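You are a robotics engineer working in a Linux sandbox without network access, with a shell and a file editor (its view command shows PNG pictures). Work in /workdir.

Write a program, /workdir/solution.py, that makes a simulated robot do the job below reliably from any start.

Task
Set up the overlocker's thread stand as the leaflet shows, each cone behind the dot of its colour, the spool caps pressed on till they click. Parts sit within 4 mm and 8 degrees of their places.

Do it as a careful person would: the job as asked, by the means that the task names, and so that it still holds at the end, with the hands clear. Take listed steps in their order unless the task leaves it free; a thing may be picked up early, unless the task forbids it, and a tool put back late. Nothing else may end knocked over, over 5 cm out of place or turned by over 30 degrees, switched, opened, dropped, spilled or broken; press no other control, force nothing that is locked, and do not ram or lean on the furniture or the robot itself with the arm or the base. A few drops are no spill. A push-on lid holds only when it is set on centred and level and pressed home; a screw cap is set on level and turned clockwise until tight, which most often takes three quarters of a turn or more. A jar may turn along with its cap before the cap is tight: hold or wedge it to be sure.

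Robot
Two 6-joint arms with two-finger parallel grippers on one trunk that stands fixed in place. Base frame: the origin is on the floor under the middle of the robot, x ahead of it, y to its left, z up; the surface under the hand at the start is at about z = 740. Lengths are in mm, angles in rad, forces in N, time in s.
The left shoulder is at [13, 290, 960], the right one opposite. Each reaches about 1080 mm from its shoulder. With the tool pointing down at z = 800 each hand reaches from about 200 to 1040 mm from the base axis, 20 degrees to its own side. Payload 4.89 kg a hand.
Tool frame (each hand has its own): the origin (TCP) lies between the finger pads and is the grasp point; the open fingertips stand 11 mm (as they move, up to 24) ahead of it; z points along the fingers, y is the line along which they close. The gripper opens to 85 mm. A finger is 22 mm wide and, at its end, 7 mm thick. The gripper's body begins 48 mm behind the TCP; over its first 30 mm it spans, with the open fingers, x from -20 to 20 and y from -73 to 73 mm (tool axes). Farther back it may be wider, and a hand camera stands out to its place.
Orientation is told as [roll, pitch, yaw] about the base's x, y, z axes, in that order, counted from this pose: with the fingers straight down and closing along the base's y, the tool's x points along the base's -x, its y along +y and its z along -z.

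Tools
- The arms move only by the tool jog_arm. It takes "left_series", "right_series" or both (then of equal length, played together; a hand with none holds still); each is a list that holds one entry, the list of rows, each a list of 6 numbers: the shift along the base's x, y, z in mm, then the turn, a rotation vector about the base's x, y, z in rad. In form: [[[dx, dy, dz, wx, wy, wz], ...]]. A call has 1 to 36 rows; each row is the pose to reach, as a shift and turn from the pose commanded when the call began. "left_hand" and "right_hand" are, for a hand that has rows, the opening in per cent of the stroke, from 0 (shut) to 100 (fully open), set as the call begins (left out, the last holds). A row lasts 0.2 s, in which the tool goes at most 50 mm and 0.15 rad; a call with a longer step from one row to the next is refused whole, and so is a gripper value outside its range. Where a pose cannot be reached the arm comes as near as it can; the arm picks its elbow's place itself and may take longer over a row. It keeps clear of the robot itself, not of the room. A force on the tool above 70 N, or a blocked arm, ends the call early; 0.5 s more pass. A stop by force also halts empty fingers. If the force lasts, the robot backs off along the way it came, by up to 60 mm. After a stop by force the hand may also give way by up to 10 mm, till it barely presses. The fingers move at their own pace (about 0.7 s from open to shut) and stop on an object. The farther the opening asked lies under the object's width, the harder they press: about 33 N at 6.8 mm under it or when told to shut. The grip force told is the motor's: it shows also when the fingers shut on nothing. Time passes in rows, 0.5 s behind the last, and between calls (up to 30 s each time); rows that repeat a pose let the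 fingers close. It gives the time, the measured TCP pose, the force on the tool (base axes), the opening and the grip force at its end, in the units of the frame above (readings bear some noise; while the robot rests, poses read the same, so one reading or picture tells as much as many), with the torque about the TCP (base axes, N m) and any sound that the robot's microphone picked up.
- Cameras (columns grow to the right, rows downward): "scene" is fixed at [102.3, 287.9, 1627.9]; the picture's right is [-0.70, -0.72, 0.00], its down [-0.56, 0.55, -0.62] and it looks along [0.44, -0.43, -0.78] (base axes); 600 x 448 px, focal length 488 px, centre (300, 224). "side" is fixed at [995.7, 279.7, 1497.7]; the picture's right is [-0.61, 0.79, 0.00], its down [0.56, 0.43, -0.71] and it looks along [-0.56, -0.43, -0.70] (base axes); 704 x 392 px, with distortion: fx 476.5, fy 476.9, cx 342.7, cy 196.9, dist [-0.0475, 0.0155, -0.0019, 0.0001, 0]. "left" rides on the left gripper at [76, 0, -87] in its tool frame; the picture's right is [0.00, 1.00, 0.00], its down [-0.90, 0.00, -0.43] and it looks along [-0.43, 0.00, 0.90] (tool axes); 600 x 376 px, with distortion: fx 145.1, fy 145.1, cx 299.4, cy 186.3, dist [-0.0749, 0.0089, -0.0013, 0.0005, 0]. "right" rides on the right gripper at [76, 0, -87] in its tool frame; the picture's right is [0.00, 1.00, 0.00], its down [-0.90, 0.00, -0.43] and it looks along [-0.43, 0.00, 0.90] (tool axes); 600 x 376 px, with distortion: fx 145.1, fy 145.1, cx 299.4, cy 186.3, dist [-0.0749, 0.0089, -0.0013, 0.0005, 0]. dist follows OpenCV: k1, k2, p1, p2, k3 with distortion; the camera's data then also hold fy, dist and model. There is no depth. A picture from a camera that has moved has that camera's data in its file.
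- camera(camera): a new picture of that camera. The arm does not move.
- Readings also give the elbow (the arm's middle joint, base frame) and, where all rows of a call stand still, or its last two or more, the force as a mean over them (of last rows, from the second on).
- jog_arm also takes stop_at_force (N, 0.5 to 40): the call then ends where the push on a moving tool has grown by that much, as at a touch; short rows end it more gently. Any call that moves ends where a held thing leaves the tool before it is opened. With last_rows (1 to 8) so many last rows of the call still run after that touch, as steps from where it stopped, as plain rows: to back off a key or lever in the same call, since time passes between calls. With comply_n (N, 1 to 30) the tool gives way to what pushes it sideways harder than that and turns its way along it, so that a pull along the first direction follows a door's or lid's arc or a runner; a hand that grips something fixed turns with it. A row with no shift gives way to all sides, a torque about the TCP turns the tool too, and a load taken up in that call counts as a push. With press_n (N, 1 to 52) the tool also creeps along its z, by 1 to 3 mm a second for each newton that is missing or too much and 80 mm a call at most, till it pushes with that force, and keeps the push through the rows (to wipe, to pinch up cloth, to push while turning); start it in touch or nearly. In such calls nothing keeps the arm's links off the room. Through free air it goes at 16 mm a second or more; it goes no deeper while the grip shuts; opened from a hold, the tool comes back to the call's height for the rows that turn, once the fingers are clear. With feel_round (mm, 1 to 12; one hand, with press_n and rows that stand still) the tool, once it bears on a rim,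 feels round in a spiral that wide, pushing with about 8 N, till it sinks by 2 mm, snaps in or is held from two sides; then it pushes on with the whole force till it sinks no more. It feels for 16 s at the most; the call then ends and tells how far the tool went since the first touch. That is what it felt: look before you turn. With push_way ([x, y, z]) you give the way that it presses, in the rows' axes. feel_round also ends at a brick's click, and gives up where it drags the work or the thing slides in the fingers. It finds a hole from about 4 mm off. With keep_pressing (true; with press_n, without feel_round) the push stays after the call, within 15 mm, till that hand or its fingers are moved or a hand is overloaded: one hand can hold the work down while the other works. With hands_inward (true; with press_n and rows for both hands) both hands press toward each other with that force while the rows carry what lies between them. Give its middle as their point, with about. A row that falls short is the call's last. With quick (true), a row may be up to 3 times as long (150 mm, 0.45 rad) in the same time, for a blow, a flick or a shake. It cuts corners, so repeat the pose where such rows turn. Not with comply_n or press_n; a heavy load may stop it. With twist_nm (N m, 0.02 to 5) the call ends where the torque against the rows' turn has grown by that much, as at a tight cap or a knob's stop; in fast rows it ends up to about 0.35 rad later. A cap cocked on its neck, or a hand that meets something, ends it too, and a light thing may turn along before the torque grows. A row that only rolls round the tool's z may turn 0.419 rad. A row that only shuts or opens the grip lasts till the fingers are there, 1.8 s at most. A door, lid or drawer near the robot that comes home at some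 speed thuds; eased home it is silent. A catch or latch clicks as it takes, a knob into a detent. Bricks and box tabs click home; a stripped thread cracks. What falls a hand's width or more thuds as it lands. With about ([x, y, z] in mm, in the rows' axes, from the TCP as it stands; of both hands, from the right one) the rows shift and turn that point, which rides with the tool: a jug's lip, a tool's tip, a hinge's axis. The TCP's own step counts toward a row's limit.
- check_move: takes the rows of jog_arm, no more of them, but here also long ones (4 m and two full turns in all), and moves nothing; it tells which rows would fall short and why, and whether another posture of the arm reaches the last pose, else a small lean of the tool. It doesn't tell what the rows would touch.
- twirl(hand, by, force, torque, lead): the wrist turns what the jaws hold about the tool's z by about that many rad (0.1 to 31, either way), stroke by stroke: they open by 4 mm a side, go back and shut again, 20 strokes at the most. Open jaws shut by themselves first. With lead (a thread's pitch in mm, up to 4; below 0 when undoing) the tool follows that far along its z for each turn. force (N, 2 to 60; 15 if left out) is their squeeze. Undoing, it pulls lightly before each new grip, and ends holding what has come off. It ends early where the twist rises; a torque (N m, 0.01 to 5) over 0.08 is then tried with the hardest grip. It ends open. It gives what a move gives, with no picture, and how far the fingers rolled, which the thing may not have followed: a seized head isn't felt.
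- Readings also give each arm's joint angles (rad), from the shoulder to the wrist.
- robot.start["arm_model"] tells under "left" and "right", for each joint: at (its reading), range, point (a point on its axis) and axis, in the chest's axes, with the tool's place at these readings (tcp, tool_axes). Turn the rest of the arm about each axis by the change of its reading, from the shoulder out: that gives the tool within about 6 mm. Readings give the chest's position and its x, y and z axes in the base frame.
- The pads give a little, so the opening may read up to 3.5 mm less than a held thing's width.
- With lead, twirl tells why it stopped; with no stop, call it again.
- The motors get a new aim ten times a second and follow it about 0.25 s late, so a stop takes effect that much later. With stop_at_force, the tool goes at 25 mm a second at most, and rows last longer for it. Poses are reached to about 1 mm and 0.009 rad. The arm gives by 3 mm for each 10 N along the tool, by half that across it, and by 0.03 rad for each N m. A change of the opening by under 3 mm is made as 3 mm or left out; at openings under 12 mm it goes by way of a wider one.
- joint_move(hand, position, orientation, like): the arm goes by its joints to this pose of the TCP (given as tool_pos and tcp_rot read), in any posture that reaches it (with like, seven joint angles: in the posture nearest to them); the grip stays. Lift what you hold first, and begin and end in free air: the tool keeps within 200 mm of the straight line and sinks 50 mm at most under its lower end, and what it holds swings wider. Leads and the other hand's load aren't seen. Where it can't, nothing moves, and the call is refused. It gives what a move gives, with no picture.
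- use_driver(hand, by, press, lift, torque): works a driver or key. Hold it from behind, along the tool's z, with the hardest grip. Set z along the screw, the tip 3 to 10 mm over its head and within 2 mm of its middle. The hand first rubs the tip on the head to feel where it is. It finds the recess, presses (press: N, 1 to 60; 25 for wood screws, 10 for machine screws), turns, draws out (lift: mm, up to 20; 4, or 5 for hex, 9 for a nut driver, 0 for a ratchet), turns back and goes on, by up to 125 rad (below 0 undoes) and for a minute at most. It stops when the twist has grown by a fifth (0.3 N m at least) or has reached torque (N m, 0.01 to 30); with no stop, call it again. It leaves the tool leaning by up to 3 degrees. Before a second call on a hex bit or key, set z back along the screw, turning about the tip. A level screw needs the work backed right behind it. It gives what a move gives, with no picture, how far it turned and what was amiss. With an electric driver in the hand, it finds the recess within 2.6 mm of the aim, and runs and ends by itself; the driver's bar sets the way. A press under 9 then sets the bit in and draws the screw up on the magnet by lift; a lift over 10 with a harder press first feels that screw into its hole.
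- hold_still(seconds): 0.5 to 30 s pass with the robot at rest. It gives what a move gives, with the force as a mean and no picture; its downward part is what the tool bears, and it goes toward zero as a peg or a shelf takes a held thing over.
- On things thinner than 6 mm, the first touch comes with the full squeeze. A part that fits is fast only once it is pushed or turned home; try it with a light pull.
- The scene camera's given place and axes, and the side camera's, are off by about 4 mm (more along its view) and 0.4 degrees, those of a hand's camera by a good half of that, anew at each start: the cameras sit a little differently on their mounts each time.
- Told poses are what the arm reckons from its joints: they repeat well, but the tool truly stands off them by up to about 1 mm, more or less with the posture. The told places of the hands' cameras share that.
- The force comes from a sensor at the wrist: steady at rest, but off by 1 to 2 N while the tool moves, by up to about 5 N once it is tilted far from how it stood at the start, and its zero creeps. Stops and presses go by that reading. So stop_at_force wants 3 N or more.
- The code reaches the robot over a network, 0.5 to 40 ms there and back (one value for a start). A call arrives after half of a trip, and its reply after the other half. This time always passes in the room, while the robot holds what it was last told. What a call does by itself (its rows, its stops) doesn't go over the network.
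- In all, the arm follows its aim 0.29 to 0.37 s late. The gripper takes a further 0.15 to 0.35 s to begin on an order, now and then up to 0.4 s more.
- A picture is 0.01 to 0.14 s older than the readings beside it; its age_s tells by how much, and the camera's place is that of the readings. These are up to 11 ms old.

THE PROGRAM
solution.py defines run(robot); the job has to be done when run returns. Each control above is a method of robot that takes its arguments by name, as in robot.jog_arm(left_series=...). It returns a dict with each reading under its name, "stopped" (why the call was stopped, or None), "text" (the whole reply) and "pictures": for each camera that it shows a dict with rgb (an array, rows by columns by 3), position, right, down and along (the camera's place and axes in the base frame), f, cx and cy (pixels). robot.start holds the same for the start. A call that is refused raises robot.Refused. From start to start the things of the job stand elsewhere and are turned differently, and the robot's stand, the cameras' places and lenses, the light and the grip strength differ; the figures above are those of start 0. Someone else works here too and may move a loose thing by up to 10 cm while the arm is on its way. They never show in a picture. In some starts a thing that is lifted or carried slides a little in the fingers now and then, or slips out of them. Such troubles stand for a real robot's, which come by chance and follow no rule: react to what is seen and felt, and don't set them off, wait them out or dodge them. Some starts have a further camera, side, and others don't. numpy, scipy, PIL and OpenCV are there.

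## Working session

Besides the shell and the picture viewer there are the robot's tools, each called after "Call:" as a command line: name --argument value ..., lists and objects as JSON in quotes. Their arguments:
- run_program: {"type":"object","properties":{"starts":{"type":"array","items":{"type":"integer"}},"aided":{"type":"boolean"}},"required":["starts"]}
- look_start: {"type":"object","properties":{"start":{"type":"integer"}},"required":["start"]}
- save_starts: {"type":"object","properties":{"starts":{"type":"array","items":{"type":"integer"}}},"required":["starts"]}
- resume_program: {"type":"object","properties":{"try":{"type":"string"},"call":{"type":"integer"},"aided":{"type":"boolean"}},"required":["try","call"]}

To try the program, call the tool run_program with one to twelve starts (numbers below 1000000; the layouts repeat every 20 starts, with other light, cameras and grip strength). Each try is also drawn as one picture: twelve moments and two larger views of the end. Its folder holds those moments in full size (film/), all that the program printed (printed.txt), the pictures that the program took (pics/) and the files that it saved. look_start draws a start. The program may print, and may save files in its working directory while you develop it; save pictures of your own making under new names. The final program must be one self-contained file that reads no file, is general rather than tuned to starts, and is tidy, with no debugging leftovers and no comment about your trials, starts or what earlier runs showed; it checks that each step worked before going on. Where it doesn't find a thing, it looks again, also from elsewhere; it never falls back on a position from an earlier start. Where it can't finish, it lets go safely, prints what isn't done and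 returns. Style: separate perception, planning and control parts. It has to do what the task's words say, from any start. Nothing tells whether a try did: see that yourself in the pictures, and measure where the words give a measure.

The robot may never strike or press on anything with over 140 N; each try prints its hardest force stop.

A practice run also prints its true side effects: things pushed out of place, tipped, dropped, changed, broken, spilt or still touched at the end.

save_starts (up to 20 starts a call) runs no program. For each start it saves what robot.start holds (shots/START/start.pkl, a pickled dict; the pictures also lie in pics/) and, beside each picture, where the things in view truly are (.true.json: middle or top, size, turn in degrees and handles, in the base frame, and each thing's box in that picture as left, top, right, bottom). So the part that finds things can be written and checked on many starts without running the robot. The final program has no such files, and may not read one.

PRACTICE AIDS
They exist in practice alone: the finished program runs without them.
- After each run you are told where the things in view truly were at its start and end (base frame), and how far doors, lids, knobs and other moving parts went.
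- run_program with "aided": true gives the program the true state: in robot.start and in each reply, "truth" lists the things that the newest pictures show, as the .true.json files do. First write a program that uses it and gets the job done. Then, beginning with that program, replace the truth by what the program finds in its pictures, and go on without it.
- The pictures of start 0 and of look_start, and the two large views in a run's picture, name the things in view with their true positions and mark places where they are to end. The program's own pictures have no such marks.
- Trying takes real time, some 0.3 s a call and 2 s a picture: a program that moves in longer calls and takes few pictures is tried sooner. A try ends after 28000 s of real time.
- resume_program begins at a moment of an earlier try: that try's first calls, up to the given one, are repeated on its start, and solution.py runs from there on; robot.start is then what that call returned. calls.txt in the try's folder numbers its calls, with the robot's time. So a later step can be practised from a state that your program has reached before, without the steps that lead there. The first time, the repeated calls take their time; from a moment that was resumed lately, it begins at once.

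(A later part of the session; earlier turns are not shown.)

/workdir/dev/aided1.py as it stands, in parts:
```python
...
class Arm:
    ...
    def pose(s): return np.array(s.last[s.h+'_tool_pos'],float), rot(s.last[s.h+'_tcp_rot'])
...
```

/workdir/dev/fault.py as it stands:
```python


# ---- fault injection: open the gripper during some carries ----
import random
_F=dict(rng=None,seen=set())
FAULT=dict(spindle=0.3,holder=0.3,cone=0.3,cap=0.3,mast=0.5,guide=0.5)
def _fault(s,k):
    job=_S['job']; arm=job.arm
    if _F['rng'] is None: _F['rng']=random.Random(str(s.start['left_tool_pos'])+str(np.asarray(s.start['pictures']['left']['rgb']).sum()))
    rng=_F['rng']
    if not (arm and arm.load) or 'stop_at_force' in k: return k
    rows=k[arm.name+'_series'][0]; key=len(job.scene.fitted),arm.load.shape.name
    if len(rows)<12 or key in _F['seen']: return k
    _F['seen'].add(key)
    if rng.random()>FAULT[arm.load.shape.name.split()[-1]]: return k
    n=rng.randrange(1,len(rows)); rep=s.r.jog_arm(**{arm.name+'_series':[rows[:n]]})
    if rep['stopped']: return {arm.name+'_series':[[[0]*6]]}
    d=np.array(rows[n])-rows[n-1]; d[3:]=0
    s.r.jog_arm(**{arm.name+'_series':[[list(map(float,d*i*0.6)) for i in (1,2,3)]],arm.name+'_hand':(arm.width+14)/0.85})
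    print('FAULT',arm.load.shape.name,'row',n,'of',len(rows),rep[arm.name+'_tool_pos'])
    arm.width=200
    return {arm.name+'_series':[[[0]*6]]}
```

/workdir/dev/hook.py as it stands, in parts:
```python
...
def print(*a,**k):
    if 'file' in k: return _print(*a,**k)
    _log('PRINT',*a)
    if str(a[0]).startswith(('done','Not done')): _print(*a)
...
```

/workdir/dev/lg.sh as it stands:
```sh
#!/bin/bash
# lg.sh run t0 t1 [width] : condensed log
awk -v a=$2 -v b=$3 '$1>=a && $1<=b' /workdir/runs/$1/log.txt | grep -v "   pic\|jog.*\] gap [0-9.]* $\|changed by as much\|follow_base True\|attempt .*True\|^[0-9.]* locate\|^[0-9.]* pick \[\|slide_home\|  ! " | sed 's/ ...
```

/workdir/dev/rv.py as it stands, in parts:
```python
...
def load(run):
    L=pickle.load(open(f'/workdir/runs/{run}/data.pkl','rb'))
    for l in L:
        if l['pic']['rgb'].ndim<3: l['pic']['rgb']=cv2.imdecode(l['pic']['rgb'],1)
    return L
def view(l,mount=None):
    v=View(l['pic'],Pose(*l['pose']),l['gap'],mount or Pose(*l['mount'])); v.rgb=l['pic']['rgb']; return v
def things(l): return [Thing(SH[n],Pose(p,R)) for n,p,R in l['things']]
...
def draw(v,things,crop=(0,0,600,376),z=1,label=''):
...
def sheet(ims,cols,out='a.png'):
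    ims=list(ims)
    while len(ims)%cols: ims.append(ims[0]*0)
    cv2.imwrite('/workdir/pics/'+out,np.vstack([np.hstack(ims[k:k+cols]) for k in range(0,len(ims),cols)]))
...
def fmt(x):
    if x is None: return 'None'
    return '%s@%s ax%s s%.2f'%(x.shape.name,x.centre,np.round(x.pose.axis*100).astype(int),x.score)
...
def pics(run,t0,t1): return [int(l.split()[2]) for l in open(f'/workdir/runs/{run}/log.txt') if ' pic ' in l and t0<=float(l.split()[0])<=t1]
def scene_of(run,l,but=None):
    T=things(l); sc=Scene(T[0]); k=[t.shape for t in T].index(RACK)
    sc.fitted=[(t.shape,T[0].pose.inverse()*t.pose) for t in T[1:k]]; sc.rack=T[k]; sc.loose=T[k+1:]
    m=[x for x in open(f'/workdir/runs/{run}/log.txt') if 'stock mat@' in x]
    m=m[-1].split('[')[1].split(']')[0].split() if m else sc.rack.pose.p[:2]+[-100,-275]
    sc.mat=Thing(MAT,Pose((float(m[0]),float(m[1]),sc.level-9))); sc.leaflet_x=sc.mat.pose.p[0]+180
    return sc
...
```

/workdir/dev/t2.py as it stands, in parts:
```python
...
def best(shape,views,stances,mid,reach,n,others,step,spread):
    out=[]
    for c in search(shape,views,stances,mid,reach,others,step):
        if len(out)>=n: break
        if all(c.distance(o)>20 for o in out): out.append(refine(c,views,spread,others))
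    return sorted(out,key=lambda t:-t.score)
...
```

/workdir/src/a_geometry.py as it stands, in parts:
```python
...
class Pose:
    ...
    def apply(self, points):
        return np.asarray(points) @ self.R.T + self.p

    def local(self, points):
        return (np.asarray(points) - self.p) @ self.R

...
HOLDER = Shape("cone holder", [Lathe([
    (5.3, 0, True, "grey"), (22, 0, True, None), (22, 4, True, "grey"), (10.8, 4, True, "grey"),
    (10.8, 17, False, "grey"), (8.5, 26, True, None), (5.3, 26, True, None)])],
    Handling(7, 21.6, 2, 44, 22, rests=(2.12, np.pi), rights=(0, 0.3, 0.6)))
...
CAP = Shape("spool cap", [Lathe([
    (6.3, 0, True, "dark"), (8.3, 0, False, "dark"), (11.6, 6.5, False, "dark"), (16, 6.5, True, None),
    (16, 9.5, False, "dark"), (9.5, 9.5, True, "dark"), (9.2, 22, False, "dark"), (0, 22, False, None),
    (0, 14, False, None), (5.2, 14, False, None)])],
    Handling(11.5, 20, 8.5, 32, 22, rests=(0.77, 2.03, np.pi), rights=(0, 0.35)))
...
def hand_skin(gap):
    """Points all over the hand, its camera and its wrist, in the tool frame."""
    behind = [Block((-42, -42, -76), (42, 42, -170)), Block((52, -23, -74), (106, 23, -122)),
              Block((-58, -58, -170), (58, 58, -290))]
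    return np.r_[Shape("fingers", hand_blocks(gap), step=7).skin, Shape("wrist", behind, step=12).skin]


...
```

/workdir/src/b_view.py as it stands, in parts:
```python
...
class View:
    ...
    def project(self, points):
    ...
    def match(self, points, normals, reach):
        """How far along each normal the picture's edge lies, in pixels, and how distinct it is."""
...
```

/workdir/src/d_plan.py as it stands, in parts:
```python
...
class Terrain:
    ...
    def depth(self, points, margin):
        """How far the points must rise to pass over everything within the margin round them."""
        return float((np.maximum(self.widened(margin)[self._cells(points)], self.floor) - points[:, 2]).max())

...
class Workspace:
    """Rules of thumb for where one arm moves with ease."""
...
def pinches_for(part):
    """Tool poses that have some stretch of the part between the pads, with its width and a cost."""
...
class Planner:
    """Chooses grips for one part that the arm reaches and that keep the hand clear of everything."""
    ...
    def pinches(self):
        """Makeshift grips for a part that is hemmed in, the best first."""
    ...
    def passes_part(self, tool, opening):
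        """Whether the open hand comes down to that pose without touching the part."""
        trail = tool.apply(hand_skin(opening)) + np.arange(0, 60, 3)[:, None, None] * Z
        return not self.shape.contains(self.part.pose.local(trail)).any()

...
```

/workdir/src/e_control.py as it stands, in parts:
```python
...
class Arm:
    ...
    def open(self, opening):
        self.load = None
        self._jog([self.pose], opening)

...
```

```bash
cd /workdir && dev/lg.sh 025_start400 916 1075 230 | grep -v "check " | head -24; echo; dev/lg.sh 025_start401 679 860 230 | grep -v "check " | head -44; echo; dev/lg.sh 025_start409 305 435 230 | grep -v "check " | head -20; echo; dev/lg.sh 025_start410 880 995 230 | grep -v "check " | head -20
```

```text
916.5 PRINT FAULT spool cap row 3 of 19 [555.0, -326.5, 799.6]
919.8 PRINT spool cap at -32: the spool cap slipped out of the fingers
933.2 find_strays -> [spool cap@[556.3 -322.5 760.1] ax[0 0 100] s0.71 (err [-0.7 -0.5 0.1] tilt 0)]
949.7 examine -> spool cap@[556.3 -322.5 760.1] ax[0 0 100] s0.76 (err [-0.7 -0.5 0.1] tilt 0)
953.8 measure [spool cap@[556.3 -322.6 760.5] ax[0 0 100] s0.76 (err [-0.7 -0.6 0.5] tilt 0)] -> True
953.8 to_seat -> Plan lean 0.00 above True w 20 give 3.5 spot None
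956.9 measure [spool cap@[556.5 -322.6 760.7] ax[0 0 100] s0.74 (err [-0.5 -0.6 0.7] tilt 0)] -> True
961.0 measure [spool cap@[556.6 -322.6 760.6] ax[0 0 100] s0.72 (err [-0.4 -0.6 0.6] tilt 0)] -> True
967.8 measure_load [View, spool cap@[535.8 -171.8 882.9] ax[0 0 100] s0.00 (err [-0.2 -0.8 0.9] tilt 0)] -> spool cap@[535.8 -171.7 883.2] ax[0 0 100] s0.56 (err [-0.2 -0.7 1.2] tilt 0)
975.1 short -1.8 spool cap@[538. -172.3 846.8] ax[0 0 100] s0.00 (err [-0. -0.3 -1.2] tilt 1)
981.5 measure [spool cap@[513.2 -77.4 784.7] ax[0 0 -100] s0.94 (err [-23.8 94.6 -63.3] tilt 0)] -> True
981.5 to_seat -> None
981.5 to_mat -> None
995.7 measure [spool cap@[512.6 -78.3 784.7] ax[0 0 -100] s0.84 (err [-24.4 93.7 -63.3] tilt 0)] -> True
995.7 to_seat -> None
995.7 to_mat -> None
995.7 to_mat -> None
995.7 to_mat -> None
995.7 in_the_way [spool cap@[512.6 -78.3 784.7] ax[0 0 -100] s0.84 (err [-24.4 93.7 -63.3] tilt 0)] -> []
995.7 shove -> None
1004.4 shove -> None
1004.4 PRINT spool cap at -96: no grip suits the spool cap
1020.8 find_strays -> [spool cap@[512.5 -78.1 784.7] ax[0 0 -100] s0.81 (err [-24.5 93.9 -63.3] tilt 0)]
1037.5 examine -> spool cap@[512.7 -78.1 785. ] ax[0 0 -100] s0.77 (err [-24.3 93.9 -63. ] tilt 0)

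679.0 PRINT FAULT spool cap row 19 of 20 [436.8, -122.2, 908.1]
686.0 PRINT spool cap at -32: the spool cap slipped out of the fingers
698.0 find_strays -> [spool cap@[565.4 -57. 751.9] ax[0 0 -100] s0.76 (err [115.4 233. -8.1] tilt 0), spool cap@[493.9 62.8 763.4] ax[-1 -90 -44] s0.28 (err [43.9 352.8 3.4] tilt 0)]
715.6 examine -> spool cap@[565.9 -56.2 751.2] ax[0 0 -100] s0.73 (err [115.9 233.8 -8.8] tilt 0)
720.3 measure [spool cap@[565.8 -56. 751.7] ax[0 0 -100] s0.71 (err [115.8 234. -8.3] tilt 0)] -> True
720.3 to_seat -> None
720.3 landing -> [P[-9.1 -2.4 -5.6] z[54 14 83] y[26 -97 0], P[395.7 140.7 768.4] z[-90 0 -44] y[0 -100 0]]
720.3 to_mat -> Plan lean -2.55 above False w 32 give 3.5 spot P[395.7 140.7 768.4] z[-90 0 -44] y[0 -100 0]
727.4 measure [spool cap@[565.9 -56. 751.3] ax[0 0 -100] s0.64 (err [115.9 234. -8.7] tilt 0)] -> True
729.4 PRINT spool cap at -32: the fingers met something over the spool cap
738.8 measure [spool cap@[450. -290.1 760.6] ax[0 0 100] s0.71 (err [-0. -0.1 0.6] tilt 0)] -> True
738.8 to_seat -> Plan lean 0.00 above True w 20 give 3.5 spot None
741.8 measure [spool cap@[450.1 -290.2 760.4] ax[0 0 100] s0.68 (err [0.1 -0.2 0.4] tilt 0)] -> True
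745.7 measure [spool cap@[450.2 -290.2 760.2] ax[0 0 100] s0.66 (err [0.2 -0.2 0.2] tilt 0)] -> True
753.6 measure_load [View, spool cap@[436.4 -121.8 882.9] ax[0 0 100] s0.00 (err [-0.6 0.2 -0.1] tilt 0)] -> spool cap@[436.4 -121.7 882.1] ax[0 0 100] s0.51 (err [-0.6 0.3 -0.9] tilt 0)
760.5 short -0.7 spool cap@[438.1 -122. 847.8] ax[0 0 100] s0.00 (err [0.1 0. -0.2] tilt 1)
767.1 measure [spool cap@[565.9 -56. 751.7] ax[0 0 -100] s0.74 (err [128.9 66. -96.3] tilt 0)] -> True
767.1 to_seat -> None
767.1 landing -> [P[-9.1 -2.4 -5.6] z[54 14 83] y[-26 97 0], P[395.7 140.7 768.4] z[-90 0 -44] y[0 -100 0]]
767.1 to_mat -> Plan lean 2.55 above False w 32 give 3.5 spot P[395.7 140.7 768.4] z[-90 0 -44] y[0 -100 0]
774.9 measure [spool cap@[566. -56.3 751.6] ax[0 0 -100] s0.78 (err [129. 65.7 -96.4] tilt 0)] -> True
777.3 measure [spool cap@[566. -56.2 751.5] ax[0 0 -100] s0.80 (err [129. 65.8 -96.5] tilt 0)] -> True
797.4 set_down [P[-9.1 -2.4 -5.6] z[54 14 83] y[-26 97 0], P[395.7 140.7 768.4] z[-90 0 -44] y[0 -100 0], 52] -> None
797.4 attempt [spool cap at -96] -> False
803.3 measure [spool cap@[386.6 138.2 763.2] ax[-89 10 -44] s0.48 (err [-50.4 260.2 -84.8] tilt 0)] -> True
803.3 to_seat -> None
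803.3 landing -> [P[-15.7 0. 15. ] z[92 0 -38] y[0 100 0], P[342. 140.8 752.7] z[34 0 94] y[0 100 0]]
803.3 to_mat -> Plan lean 1.18 above False w 32 give 3.5 spot P[342. 140.8 752.7] z[34 0 94] y[0 100 0]
809.7 measure [spool cap@[386.6 138.2 763.1] ax[-89 11 -44] s0.47 (err [-50.4 260.2 -84.9] tilt 0)] -> True
812.4 measure [spool cap@[386.6 138.2 762.9] ax[-89 10 -44] s0.48 (err [-50.4 260.2 -85.1] tilt 0)] -> True
830.0 set_down [P[-15.7 0. 15. ] z[92 0 -38] y[0 100 0], P[342. 140.8 752.7] z[34 0 94] y[0 100 0], 52] -> None
830.0 attempt [spool cap at -96] -> False
836.5 measure [spool cap@[342.3 140.6 764. ] ax[70 -1 72] s0.55 (err [-94.7 262.6 -84. ] tilt 0)] -> True
836.5 to_seat -> None
836.5 landing -> [P[-0. -4.5 37.7] z[0 38 -92] y[100 0 0], P[345.8 140.8 749.9] z[0 0 100] y[0 -100 0]]
836.5 to_mat -> Plan lean -0.39 above True w 20 give 3.5 spot P[345.8 140.8 749.9] z[0 0 100] y[0 -100 0]
841.8 measure [spool cap@[342.3 140.6 764. ] ax[70 -1 72] s0.55 (err [-94.7 262.6 -84. ] tilt 0)] -> False
841.8 PRINT spool cap at -96: the spool cap has moved
850.0 measure [spool cap@[342. 140.3 764.1] ax[70 -1 72] s0.48 (err [-95. 262.3 -83.9] tilt 0)] -> True
850.0 to_seat -> None
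850.0 landing -> [P[-0. -4.5 37.7] z[0 38 -92] y[100 0 0], P[345.8 140.8 749.9] z[0 0 100] y[0 -100 0]]
850.0 to_mat -> Plan lean -0.39 above True w 20 give 3.5 spot P[345.8 140.8 749.9] z[0 0 100] y[0 -100 0]
855.4 measure [spool cap@[342. 140.3 764.1] ax[70 -1 72] s0.48 (err [-95. 262.3 -83.9] tilt 0)] -> False
855.4 PRINT spool cap at -96: the spool cap has moved

305.3 PRINT FAULT cone holder row 19 of 30 [467.0, -90.5, 891.7]
311.9 PRINT cone holder at -32: the cone holder slipped out of the fingers
325.0 find_strays -> [cone holder@[462.9 -77.6 785.6] ax[0 0 100] s0.67 (err [0.9 -0.6 -0.4] tilt 0), cone holder@[460. -73.5 751.9] ax[2 -4 100] s0.55 (err [-2. 3.5 -34.1] tilt 0)]
340.7 examine -> cone holder@[463.2 -77.7 763.4] ax[0 0 -100] s0.70 (err [1.2 -0.7 -22.6] tilt 0)
346.1 measure [cone holder@[463.4 -77.7 762.4] ax[0 0 -100] s0.86 (err [1.4 -0.7 -23.6] tilt 0)] -> True
346.1 to_seat -> None
346.1 to_mat -> None
360.9 measure [cone holder@[462.7 -76.6 762.6] ax[0 0 -100] s0.88 (err [0.7 0.4 -23.4] tilt 0)] -> True
360.9 to_seat -> None
360.9 to_mat -> None
360.9 make_room [cone holder@[462.7 -76.6 762.6] ax[0 0 -100] s0.88 (err [0.7 0.4 -23.4] tilt 0)] -> None
360.9 attempt [cone holder at -32] -> False
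373.8 measure [cone holder@[439.3 -296.5 762.3] ax[0 0 100] s0.72 (err [0.3 -0.5 0.3] tilt 0)] -> True
373.8 to_seat -> Plan lean 0.00 above True w 22 give 3.5 spot None
376.5 measure [cone holder@[439.3 -296.4 762.4] ax[0 0 100] s0.71 (err [0.3 -0.4 0.4] tilt 0)] -> True
379.2 measure [cone holder@[439.3 -296.4 762.6] ax[0 0 100] s0.62 (err [0.3 -0.4 0.6] tilt 0)] -> True
388.8 measure_load [View, cone holder@[437.1 19.6 884.7] ax[0 0 100] s0.00 (err [1.1 -0.4 0.7] tilt 0)] -> cone holder@[437. 19.7 883.9] ax[0 0 100] s0.47 (err [1. -0.3 -0.1] tilt 0)
397.8 short -0.6 cone holder@[437.4 19.9 785.8] ax[0 0 100] s0.00 (err [0.4 -0.1 -0.2] tilt 0)
401.1 check_seated [cone holder at -32] -> True
405.1 measure [cone holder@[463.1 -77.6 762.4] ax[0 0 -100] s0.88 (err [1.1 -0.6 -23.6] tilt 0)] -> True

880.9 PRINT FAULT spool cap row 17 of 21 [442.1, -28.0, 896.9]
887.3 PRINT spool cap at -32: the spool cap slipped out of the fingers
900.2 find_strays -> [spool cap@[463.1 -42.3 785. ] ax[33 67 67] s0.55 (err [13.1 147.7 25. ] tilt 0), spool cap@[491.6 163.8 762.8] ax[-1 -90 -44] s0.19 (err [41.6 353.8 2.8] tilt 0)]
917.4 examine -> spool cap@[464.2 -44.4 786.2] ax[55 -70 -44] s0.47 (err [14.2 145.6 26.2] tilt 0)
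923.4 measure [spool cap@[463.9 -44.5 786.8] ax[54 -71 -44] s0.58 (err [13.9 145.5 26.8] tilt 0)] -> True
923.4 to_seat -> None
923.4 to_mat -> None
938.0 measure [spool cap@[465.2 -44.7 786.8] ax[55 -71 -44] s0.64 (err [15.2 145.3 26.8] tilt 0)] -> True
938.0 to_seat -> None
938.0 to_mat -> None
938.0 make_room [spool cap@[465.2 -44.7 786.8] ax[55 -71 -44] s0.64 (err [15.2 145.3 26.8] tilt 0)] -> None
938.0 attempt [spool cap at -32] -> False
942.5 measure [spool cap@[450.9 -190. 760.3] ax[0 0 100] s0.84 (err [0.9 -0. 0.3] tilt 0)] -> True
942.5 to_seat -> Plan lean 0.00 above True w 20 give 3.5 spot None
945.4 measure [spool cap@[450.8 -190. 760.2] ax[0 0 100] s0.81 (err [0.8 0. 0.2] tilt 0)] -> True
947.9 measure [spool cap@[450.8 -190. 760.3] ax[0 0 100] s0.79 (err [0.8 -0. 0.3] tilt 0)] -> True
955.4 measure_load [View, spool cap@[436.2 -21.6 882.5] ax[0 0 100] s0.00 (err [0.2 0.4 0.5] tilt 0)] -> spool cap@[436.3 -21.6 881.6] ax[0 0 100] s0.50 (err [0.3 0.4 -0.4] tilt 0)
964.2 short -1.0 spool cap@[438.4 -22.5 847.3] ax[0 1 100] s0.00 (err [0.4 -0.5 -0.7] tilt 0)
970.0 measure [spool cap@[465.6 -44.8 786.8] ax[55 -71 -44] s0.64 (err [28.6 -22.8 -61.2] tilt 0)] -> True
970.0 to_seat -> None
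```

```bash
cd /workdir && cat > /tmp/t.py <<'EOF'
exec(open('/workdir/dev/rv.py').read())
ims=[]
def crop(v,c,h=70):
    u=v.project(np.array(c,float)).astype(int); x0=int(np.clip(u[0]-h,0,600-2*h)); y0=int(np.clip(u[1]-h,0,376-2*h)); return (x0,y0,x0+2*h,y0+2*h)
for run,t0,t1,c in (('025_start400',1021,1038,(512,-78,785)),('025_start409',326,341,(462,-77,786)),('025_start410',901,918,(464,-44,786)),('025_start401',836,851,(342,140,764))):
    L=load(run); I=pics(run,t0,t1)[:3]; print(I)
    for i in I:
        v=view(L[i]); T=[t for t in things(L[i]) if np.linalg.norm(t.centre-c)<30 and t.shape in (CAP,HOLDER)]
        ims.append(draw(v,[],crop(v,c,60),3,(run[-3:],i)))
sheet(ims,3)
EOF
python3 /tmp/t.py
```

```text
[166, 167, 168]
[52, 53, 54]
[140, 141, 142]
[127, 128, 129]
```

View /workdir/pics/a.png

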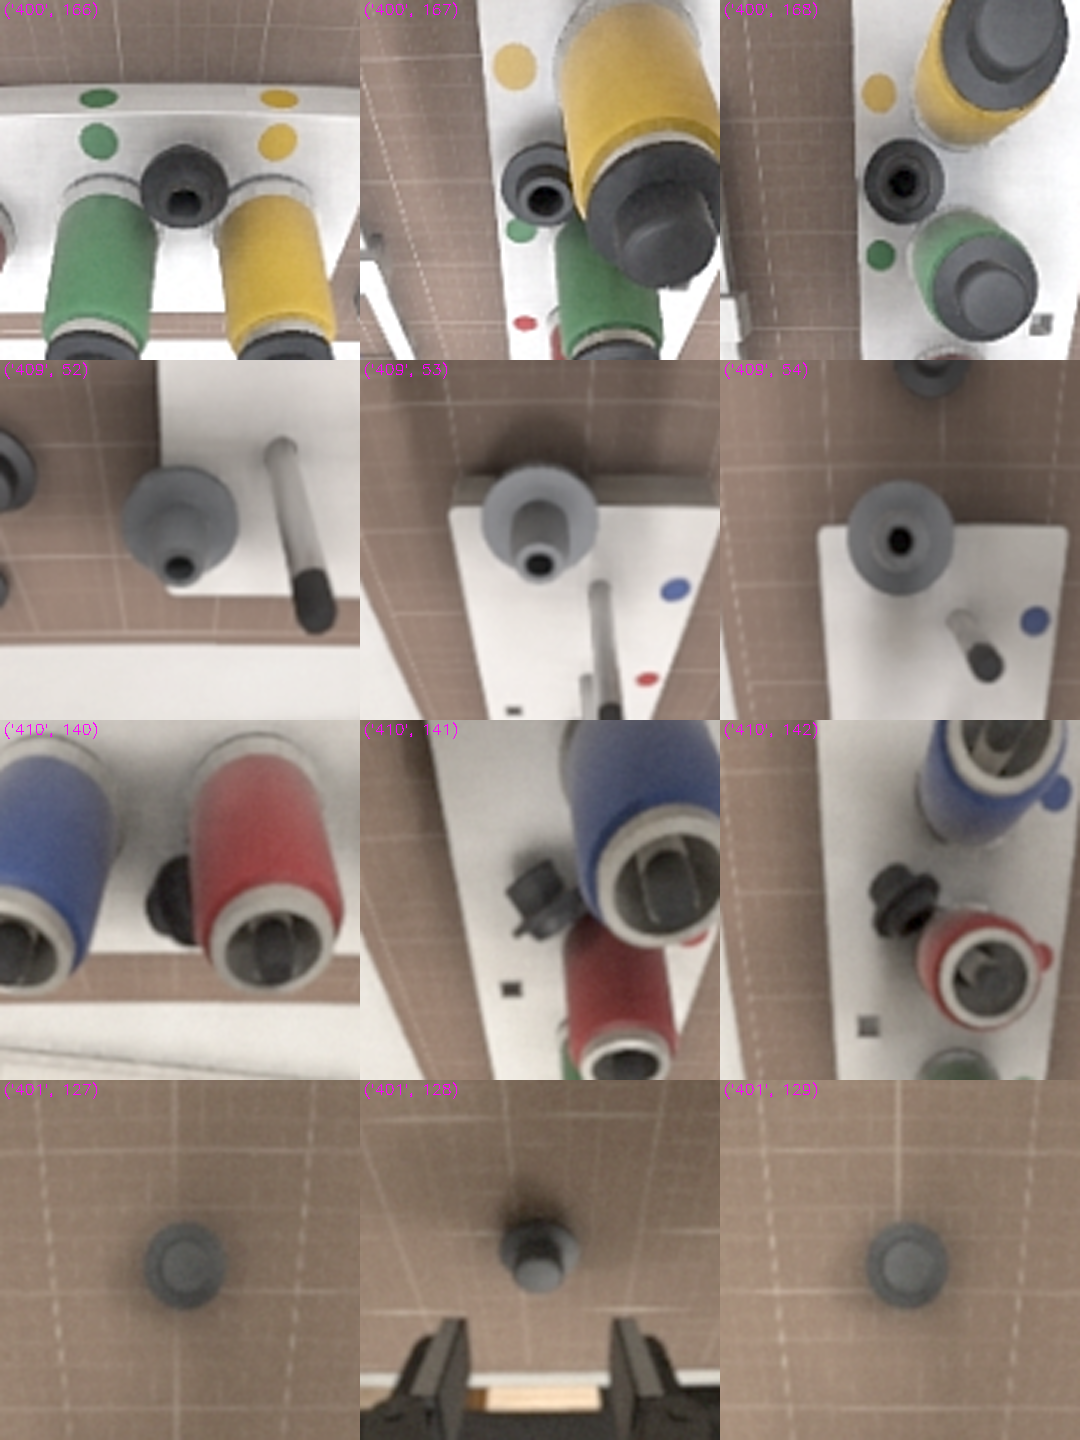

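```bash
cd /workdir && cat > dev/slips.py <<'EOF'
"""real slip-outs in all logged runs: shape, time since the pick, where"""
import glob,re,collections
n=collections.Counter(); seen=set()
for d in sorted(glob.glob('/workdir/runs/0*')):
    try: T=open(d+'/log.txt').read().split('\n')
    except OSError: continue
    if any('FAULT' in x or 'SCEN' in x for x in T): fault=True
    else: fault=False
    s=d.split('start')[1]; last=0; k=0; ft=-99; pos=''
    for x in T:
        if re.match(r'[\d.]+ pick ',x): last=float(x.split()[0]); k+=1; p0=pos
        if 'FAULT' in x: ft=float(x.split()[0])
        if ' jog ' in x: pos=x.split('[')[1].split(']')[0]
        if 'PRINT' in x and ('slipped' in x or 'shifted' in x) and float(x.split()[0])-ft>12 and (s,k) not in seen:
            seen.add((s,k)); t=float(x.split()[0]); print(d[-12:],'F' if fault else ' ','pick',k,x.split(': the ')[1][:24],'dt %.1f'%(t-last),'from',p0,'at',pos)
EOF
python3 dev/slips.py
```

```text
s/012_start0   pick 14 spool cap slipped out of dt 3.4 from 549.6, -399.7, 800.2 at 451.4, -225.0, 820.8
s/012_start2   pick 5 cone holder slipped out  dt 1.6 from 501.7, -517.6, 795.2 at 463.8, -486.7, 816.2
s/013_start4 F pick 25 yellow cone slipped out  dt 2.0 from 351.2, 136.0, 820.5 at 389.2, 115.4, 881.5
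015_start111   pick 19 thread guide slipped out dt 3.0 from 418.8, -39.7, 789.7 at 447.3, -39.4, 856.9
016_start206 F pick 13 blue cone has shifted in dt 19.4 from 594.9, 310.6, 820.8 at 624.2, -180.0, 859.7
016_start206 F pick 18 green cone slipped out o dt 2.1 from 629.8, 158.5, 838.4 at 629.7, 158.3, 845.5
022_start306   pick 9 cone holder slipped out  dt 2.5 from 625.5, -205.0, 795.5 at 683.3, -143.3, 813.8
023_start308   pick 2 spindle slipped out of t dt 3.7 from 544.0, 229.7, 862.5 at 463.9, 17.0, 865.0
023_start309   pick 12 yellow cone slipped out  dt 3.9 from 286.6, 280.4, 820.9 at 417.9, 165.3, 918.6
023_start312   pick 18 thread guide slipped out dt 3.8 from 369.4, -68.5, 791.8 at 434.5, -83.1, 903.8
023_start313   pick 5 cone holder has shifted  dt 23.5 from 374.0, -461.4, 795.3 at 394.7, -260.3, 800.0
023_start313   pick 13 yellow cone slipped out  dt 2.5 from 345.4, 120.7, 820.0 at 419.2, 61.3, 839.9
024_start315   pick 11 red cone slipped out of  dt 2.1 from 446.0, 289.6, 819.7 at 475.2, 207.9, 843.6
024_start317   pick 1 spindle slipped out of t dt 4.7 from 745.6, 325.1, 862.2 at 662.3, 27.6, 863.8
024_start318   pick 9 blue cone slipped out of dt 5.1 from 406.6, 214.7, 821.0 at 498.5, -67.6, 896.4
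025_start410 F pick 12 red cone has shifted in  dt 17.1 from 396.0, 209.4, 820.9 at 305.2, -139.9, 865.4
025_start419 F pick 12 blue cone slipped out of dt 2.6 from 643.2, 272.1, 822.1 at 650.8, 250.0, 852.5
```

```bash
cd /workdir && cat dev/cover.py; cat > /tmp/t.py <<'EOF'
exec(open('/workdir/dev/rv.py').read())
for run,t,c in (('025_start400',981.5,(512,-78,785)),('025_start410',923.4,(464,-44,786))):
    L=load(run); i=pics(run,t-1,t+.1)[-1]; sc=scene_of(run,L[i])
    part=min(sc.loose,key=lambda t:np.linalg.norm(t.centre-c)); print(fmt(part),sc.base.pose.local(part.centre))
    for side in (1,-1):
        P=Planner(sc,Workspace((60,420*side,1040),side),lambda *a:True,part)
        n=collections.Counter(); best=[]
        for tool,width,beyond,cost in pinches_for(part):
            for opening in (width+7,width+4):
                d=P.around.depth(tool.apply(np.r_[hand_skin(width),hand_skin(opening)]),2)
                d0=P.around.depth(tool.apply(np.r_[hand_skin(width),hand_skin(opening)]),0)
                best.append((round(d+1-beyond,1),round(d0,1),width,opening,np.round(tool.axis*100),np.round(tool.R[:,1]*100),P.passes_part(tool,opening)))
        best.sort(key=lambda b:b[0]); print(len(P.pinches()),*best[:4],sep='\n  ')
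EOF
python3 /tmp/t.py
```

```text
exec(open('/workdir/dev/rv.py').read())
import collections
rng=np.random.default_rng(int(sys.argv[3]) if len(sys.argv)>3 else 0)
run=sys.argv[1]; N=int(sys.argv[2])
L=load(run); T=things([l for l in L if len(l['things'])>=19][-1] if 0 else L[17])
WS={1:Workspace((60,420,960-0),1),-1:Workspace((60,-420,960),-1)}
st=pickle.load(open('/workdir/shots/0/start.pkl','rb'))
WS={s:Workspace(np.add(st['arm_model'][n]['point'][0],st['chest position']),s) for s,n in ((1,'left'),(-1,'right'))}
def scene_at(k):
    sc=Scene(T[0]); sc.rack=T[1]; sc.loose=list(T[2:]); sc.mat=Thing(MAT,Pose(sc.rack.pose.p+[-100,-275,-9])); sc.leaflet_x=sc.mat.pose.p[0]+180
    steps=steps_for(sc.base,COLOURS)
    for i,s in enumerate(steps[:k+1]):
        c=[t for t in sc.loose if t.shape is s.shape]
        src=max(c,key=lambda t:t.distance(sc.base)) if c else None
        if src: sc.loose.remove(src)
        if i<k: sc.fitted.append((s.shape,s.seat))
    return sc,steps[k],src
stat=collections.defaultdict(collections.Counter)
for n in range(N):
    k=int(rng.integers(17)); sc,step,src=scene_at(k)
    if src is None: continue
    sh=step.shape; seat=sc.base.pose*step.seat
    for _ in range(100):
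        p=src.pose.p+(seat.p-src.pose.p)*rng.random()+rng.normal(0,35,3)
        a=rng.choice([r for r in sh.handling.rests if not(sh in CONES.values() and r>3)]); lv=sc.ground(p[None])[0]
        part=Thing(sh,resting(sh,a,rng.random()*6.28,lv).shifted(p*[1,1,0])); sk=part.skin()
        if (sc.ground(sk)!=lv).mean()>0.0 and lv!=sc.level+24: continue
        if any(o.shape.encloses(o.pose.local(sk+2*Z)).any() for o in sc.things() if o.shape is not GUIDE): continue
        if any(o.shape.contains(o.pose.local(sk-2*Z)).any() or part.shape.encloses(part.pose.local(o.skin())).any() for o in sc.things() if o.shape is GUIDE): continue
        if sc.mat.pose.local(p)[0]<-180: continue
        break
    sc.loose.append(part); seq=[]; t0=time.time(); p0=fmt(part)
    for _ in range(5):
        part.pose=facing_down(part,sc.base.pose); plan=None
        for s in ((s,-s) if seq else (1,-1) if part.centre[1]>sc.base.pose.p[1]-60 else (-1,1)):
            pl=Planner(sc,WS[s],lambda *a:True,part)
            plan=pl.to_seat(seat,step.entry+30) or pl.to_mat(part.centre)
            if plan: break
        if not plan:
            nb=sorted((round(part.gap_to(o)),o.shape.name[-7:]) for o in sc.things(but=part))[:3]
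            seq.append('NONE'); print(p0,seq,nb); break
        if not plan.spot: seq.append('seat'); break
        e=angle_between(plan.spot.axis,Z); seq.append(('pinch' if plan.grip.give!=3.5 else 'lay')+'%.1f'%e)
        part.pose=plan.spot if e>0.7 else part.__class__(sh,plan.spot).laid(0,sc.level).pose
    stat[sh.name.split()[-1]+' %.1f'%a][' '.join(seq)]+=1
    if time.time()-t0>8: print('slow',round(time.time()-t0),p0,seq)
for k in sorted(stat): print(k,dict(stat[k]))
spool cap@[512.8 -78.  784.4] ax[   0    0 -100] s0.00 [-31.9  61.9  34.6]
0
  (52.8, 59.1, 32, 39, array([-39.,   0., -92.]), array([  -0., -100.,    0.]), True)
  (52.8, 53.8, 32, 36, array([-39.,   0., -92.]), array([  -0., -100.,    0.]), True)
  (52.8, 59.1, 32, 39, array([-39.,   0., -92.]), array([  0., 100.,   0.]), True)
  (52.8, 53.8, 32, 36, array([-39.,   0., -92.]), array([  0., 100.,   0.]), True)
0
  (52.8, 59.1, 32, 39, array([-39.,   0., -92.]), array([  -0., -100.,    0.]), True)
  (52.8, 53.8, 32, 36, array([-39.,   0., -92.]), array([  -0., -100.,    0.]), True)
  (52.8, 59.1, 32, 39, array([-39.,   0., -92.]), array([  0., 100.,   0.]), True)
  (52.8, 53.8, 32, 36, array([-39.,   0., -92.]), array([  0., 100.,   0.]), True)
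spool cap@[464.2 -44.4 786.2] ax[ 55 -70 -44] s0.00 [ 19.4 -54.6  36.8]
0
  (37.4, 4.5, 30, 34, array([-69.,  19., -70.]), array([26., 97.,  0.]), True)
  (37.4, 4.5, 30, 34, array([-69.,  19., -70.]), array([-26., -97.,   0.]), True)
  (37.6, 42.4, 29, 36, array([ 39.,   0., -92.]), array([  0., 100.,   0.]), True)
  (37.6, 42.4, 29, 33, array([ 39.,   0., -92.]), array([  0., 100.,   0.]), True)
0
  (37.4, 4.5, 30, 34, array([-69.,  19., -70.]), array([26., 97.,  0.]), True)
  (37.4, 4.5, 30, 34, array([-69.,  19., -70.]), array([-26., -97.,   0.]), True)
  (37.6, 42.4, 29, 36, array([ 39.,   0., -92.]), array([  0., 100.,   0.]), True)
  (37.6, 42.4, 29, 33, array([ 39.,   0., -92.]), array([  0., 100.,   0.]), True)
```

```bash
cd /workdir && wc -l src/*.py && cat build.sh
```

```text
   379 src/a_geometry.py
   388 src/b_view.py
   298 src/c_scene.py
   380 src/d_plan.py
   142 src/e_control.py
   577 src/f_job.py
  2164 total
#!/bin/bash
# build.sh [dev|fault|scen]  -> solution.py
cd /workdir; cat src/[a-f]_*.py > solution.py
[ -n "$1" ] && cat dev/hook.py >> solution.py
[ "$1" = fault ] && cat dev/fault.py >> solution.py
[ "$1" = scen ] && cat dev/scen.py >> solution.py
python -c "import ast;ast.parse(open('solution.py').read())" && wc -l solution.py
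```

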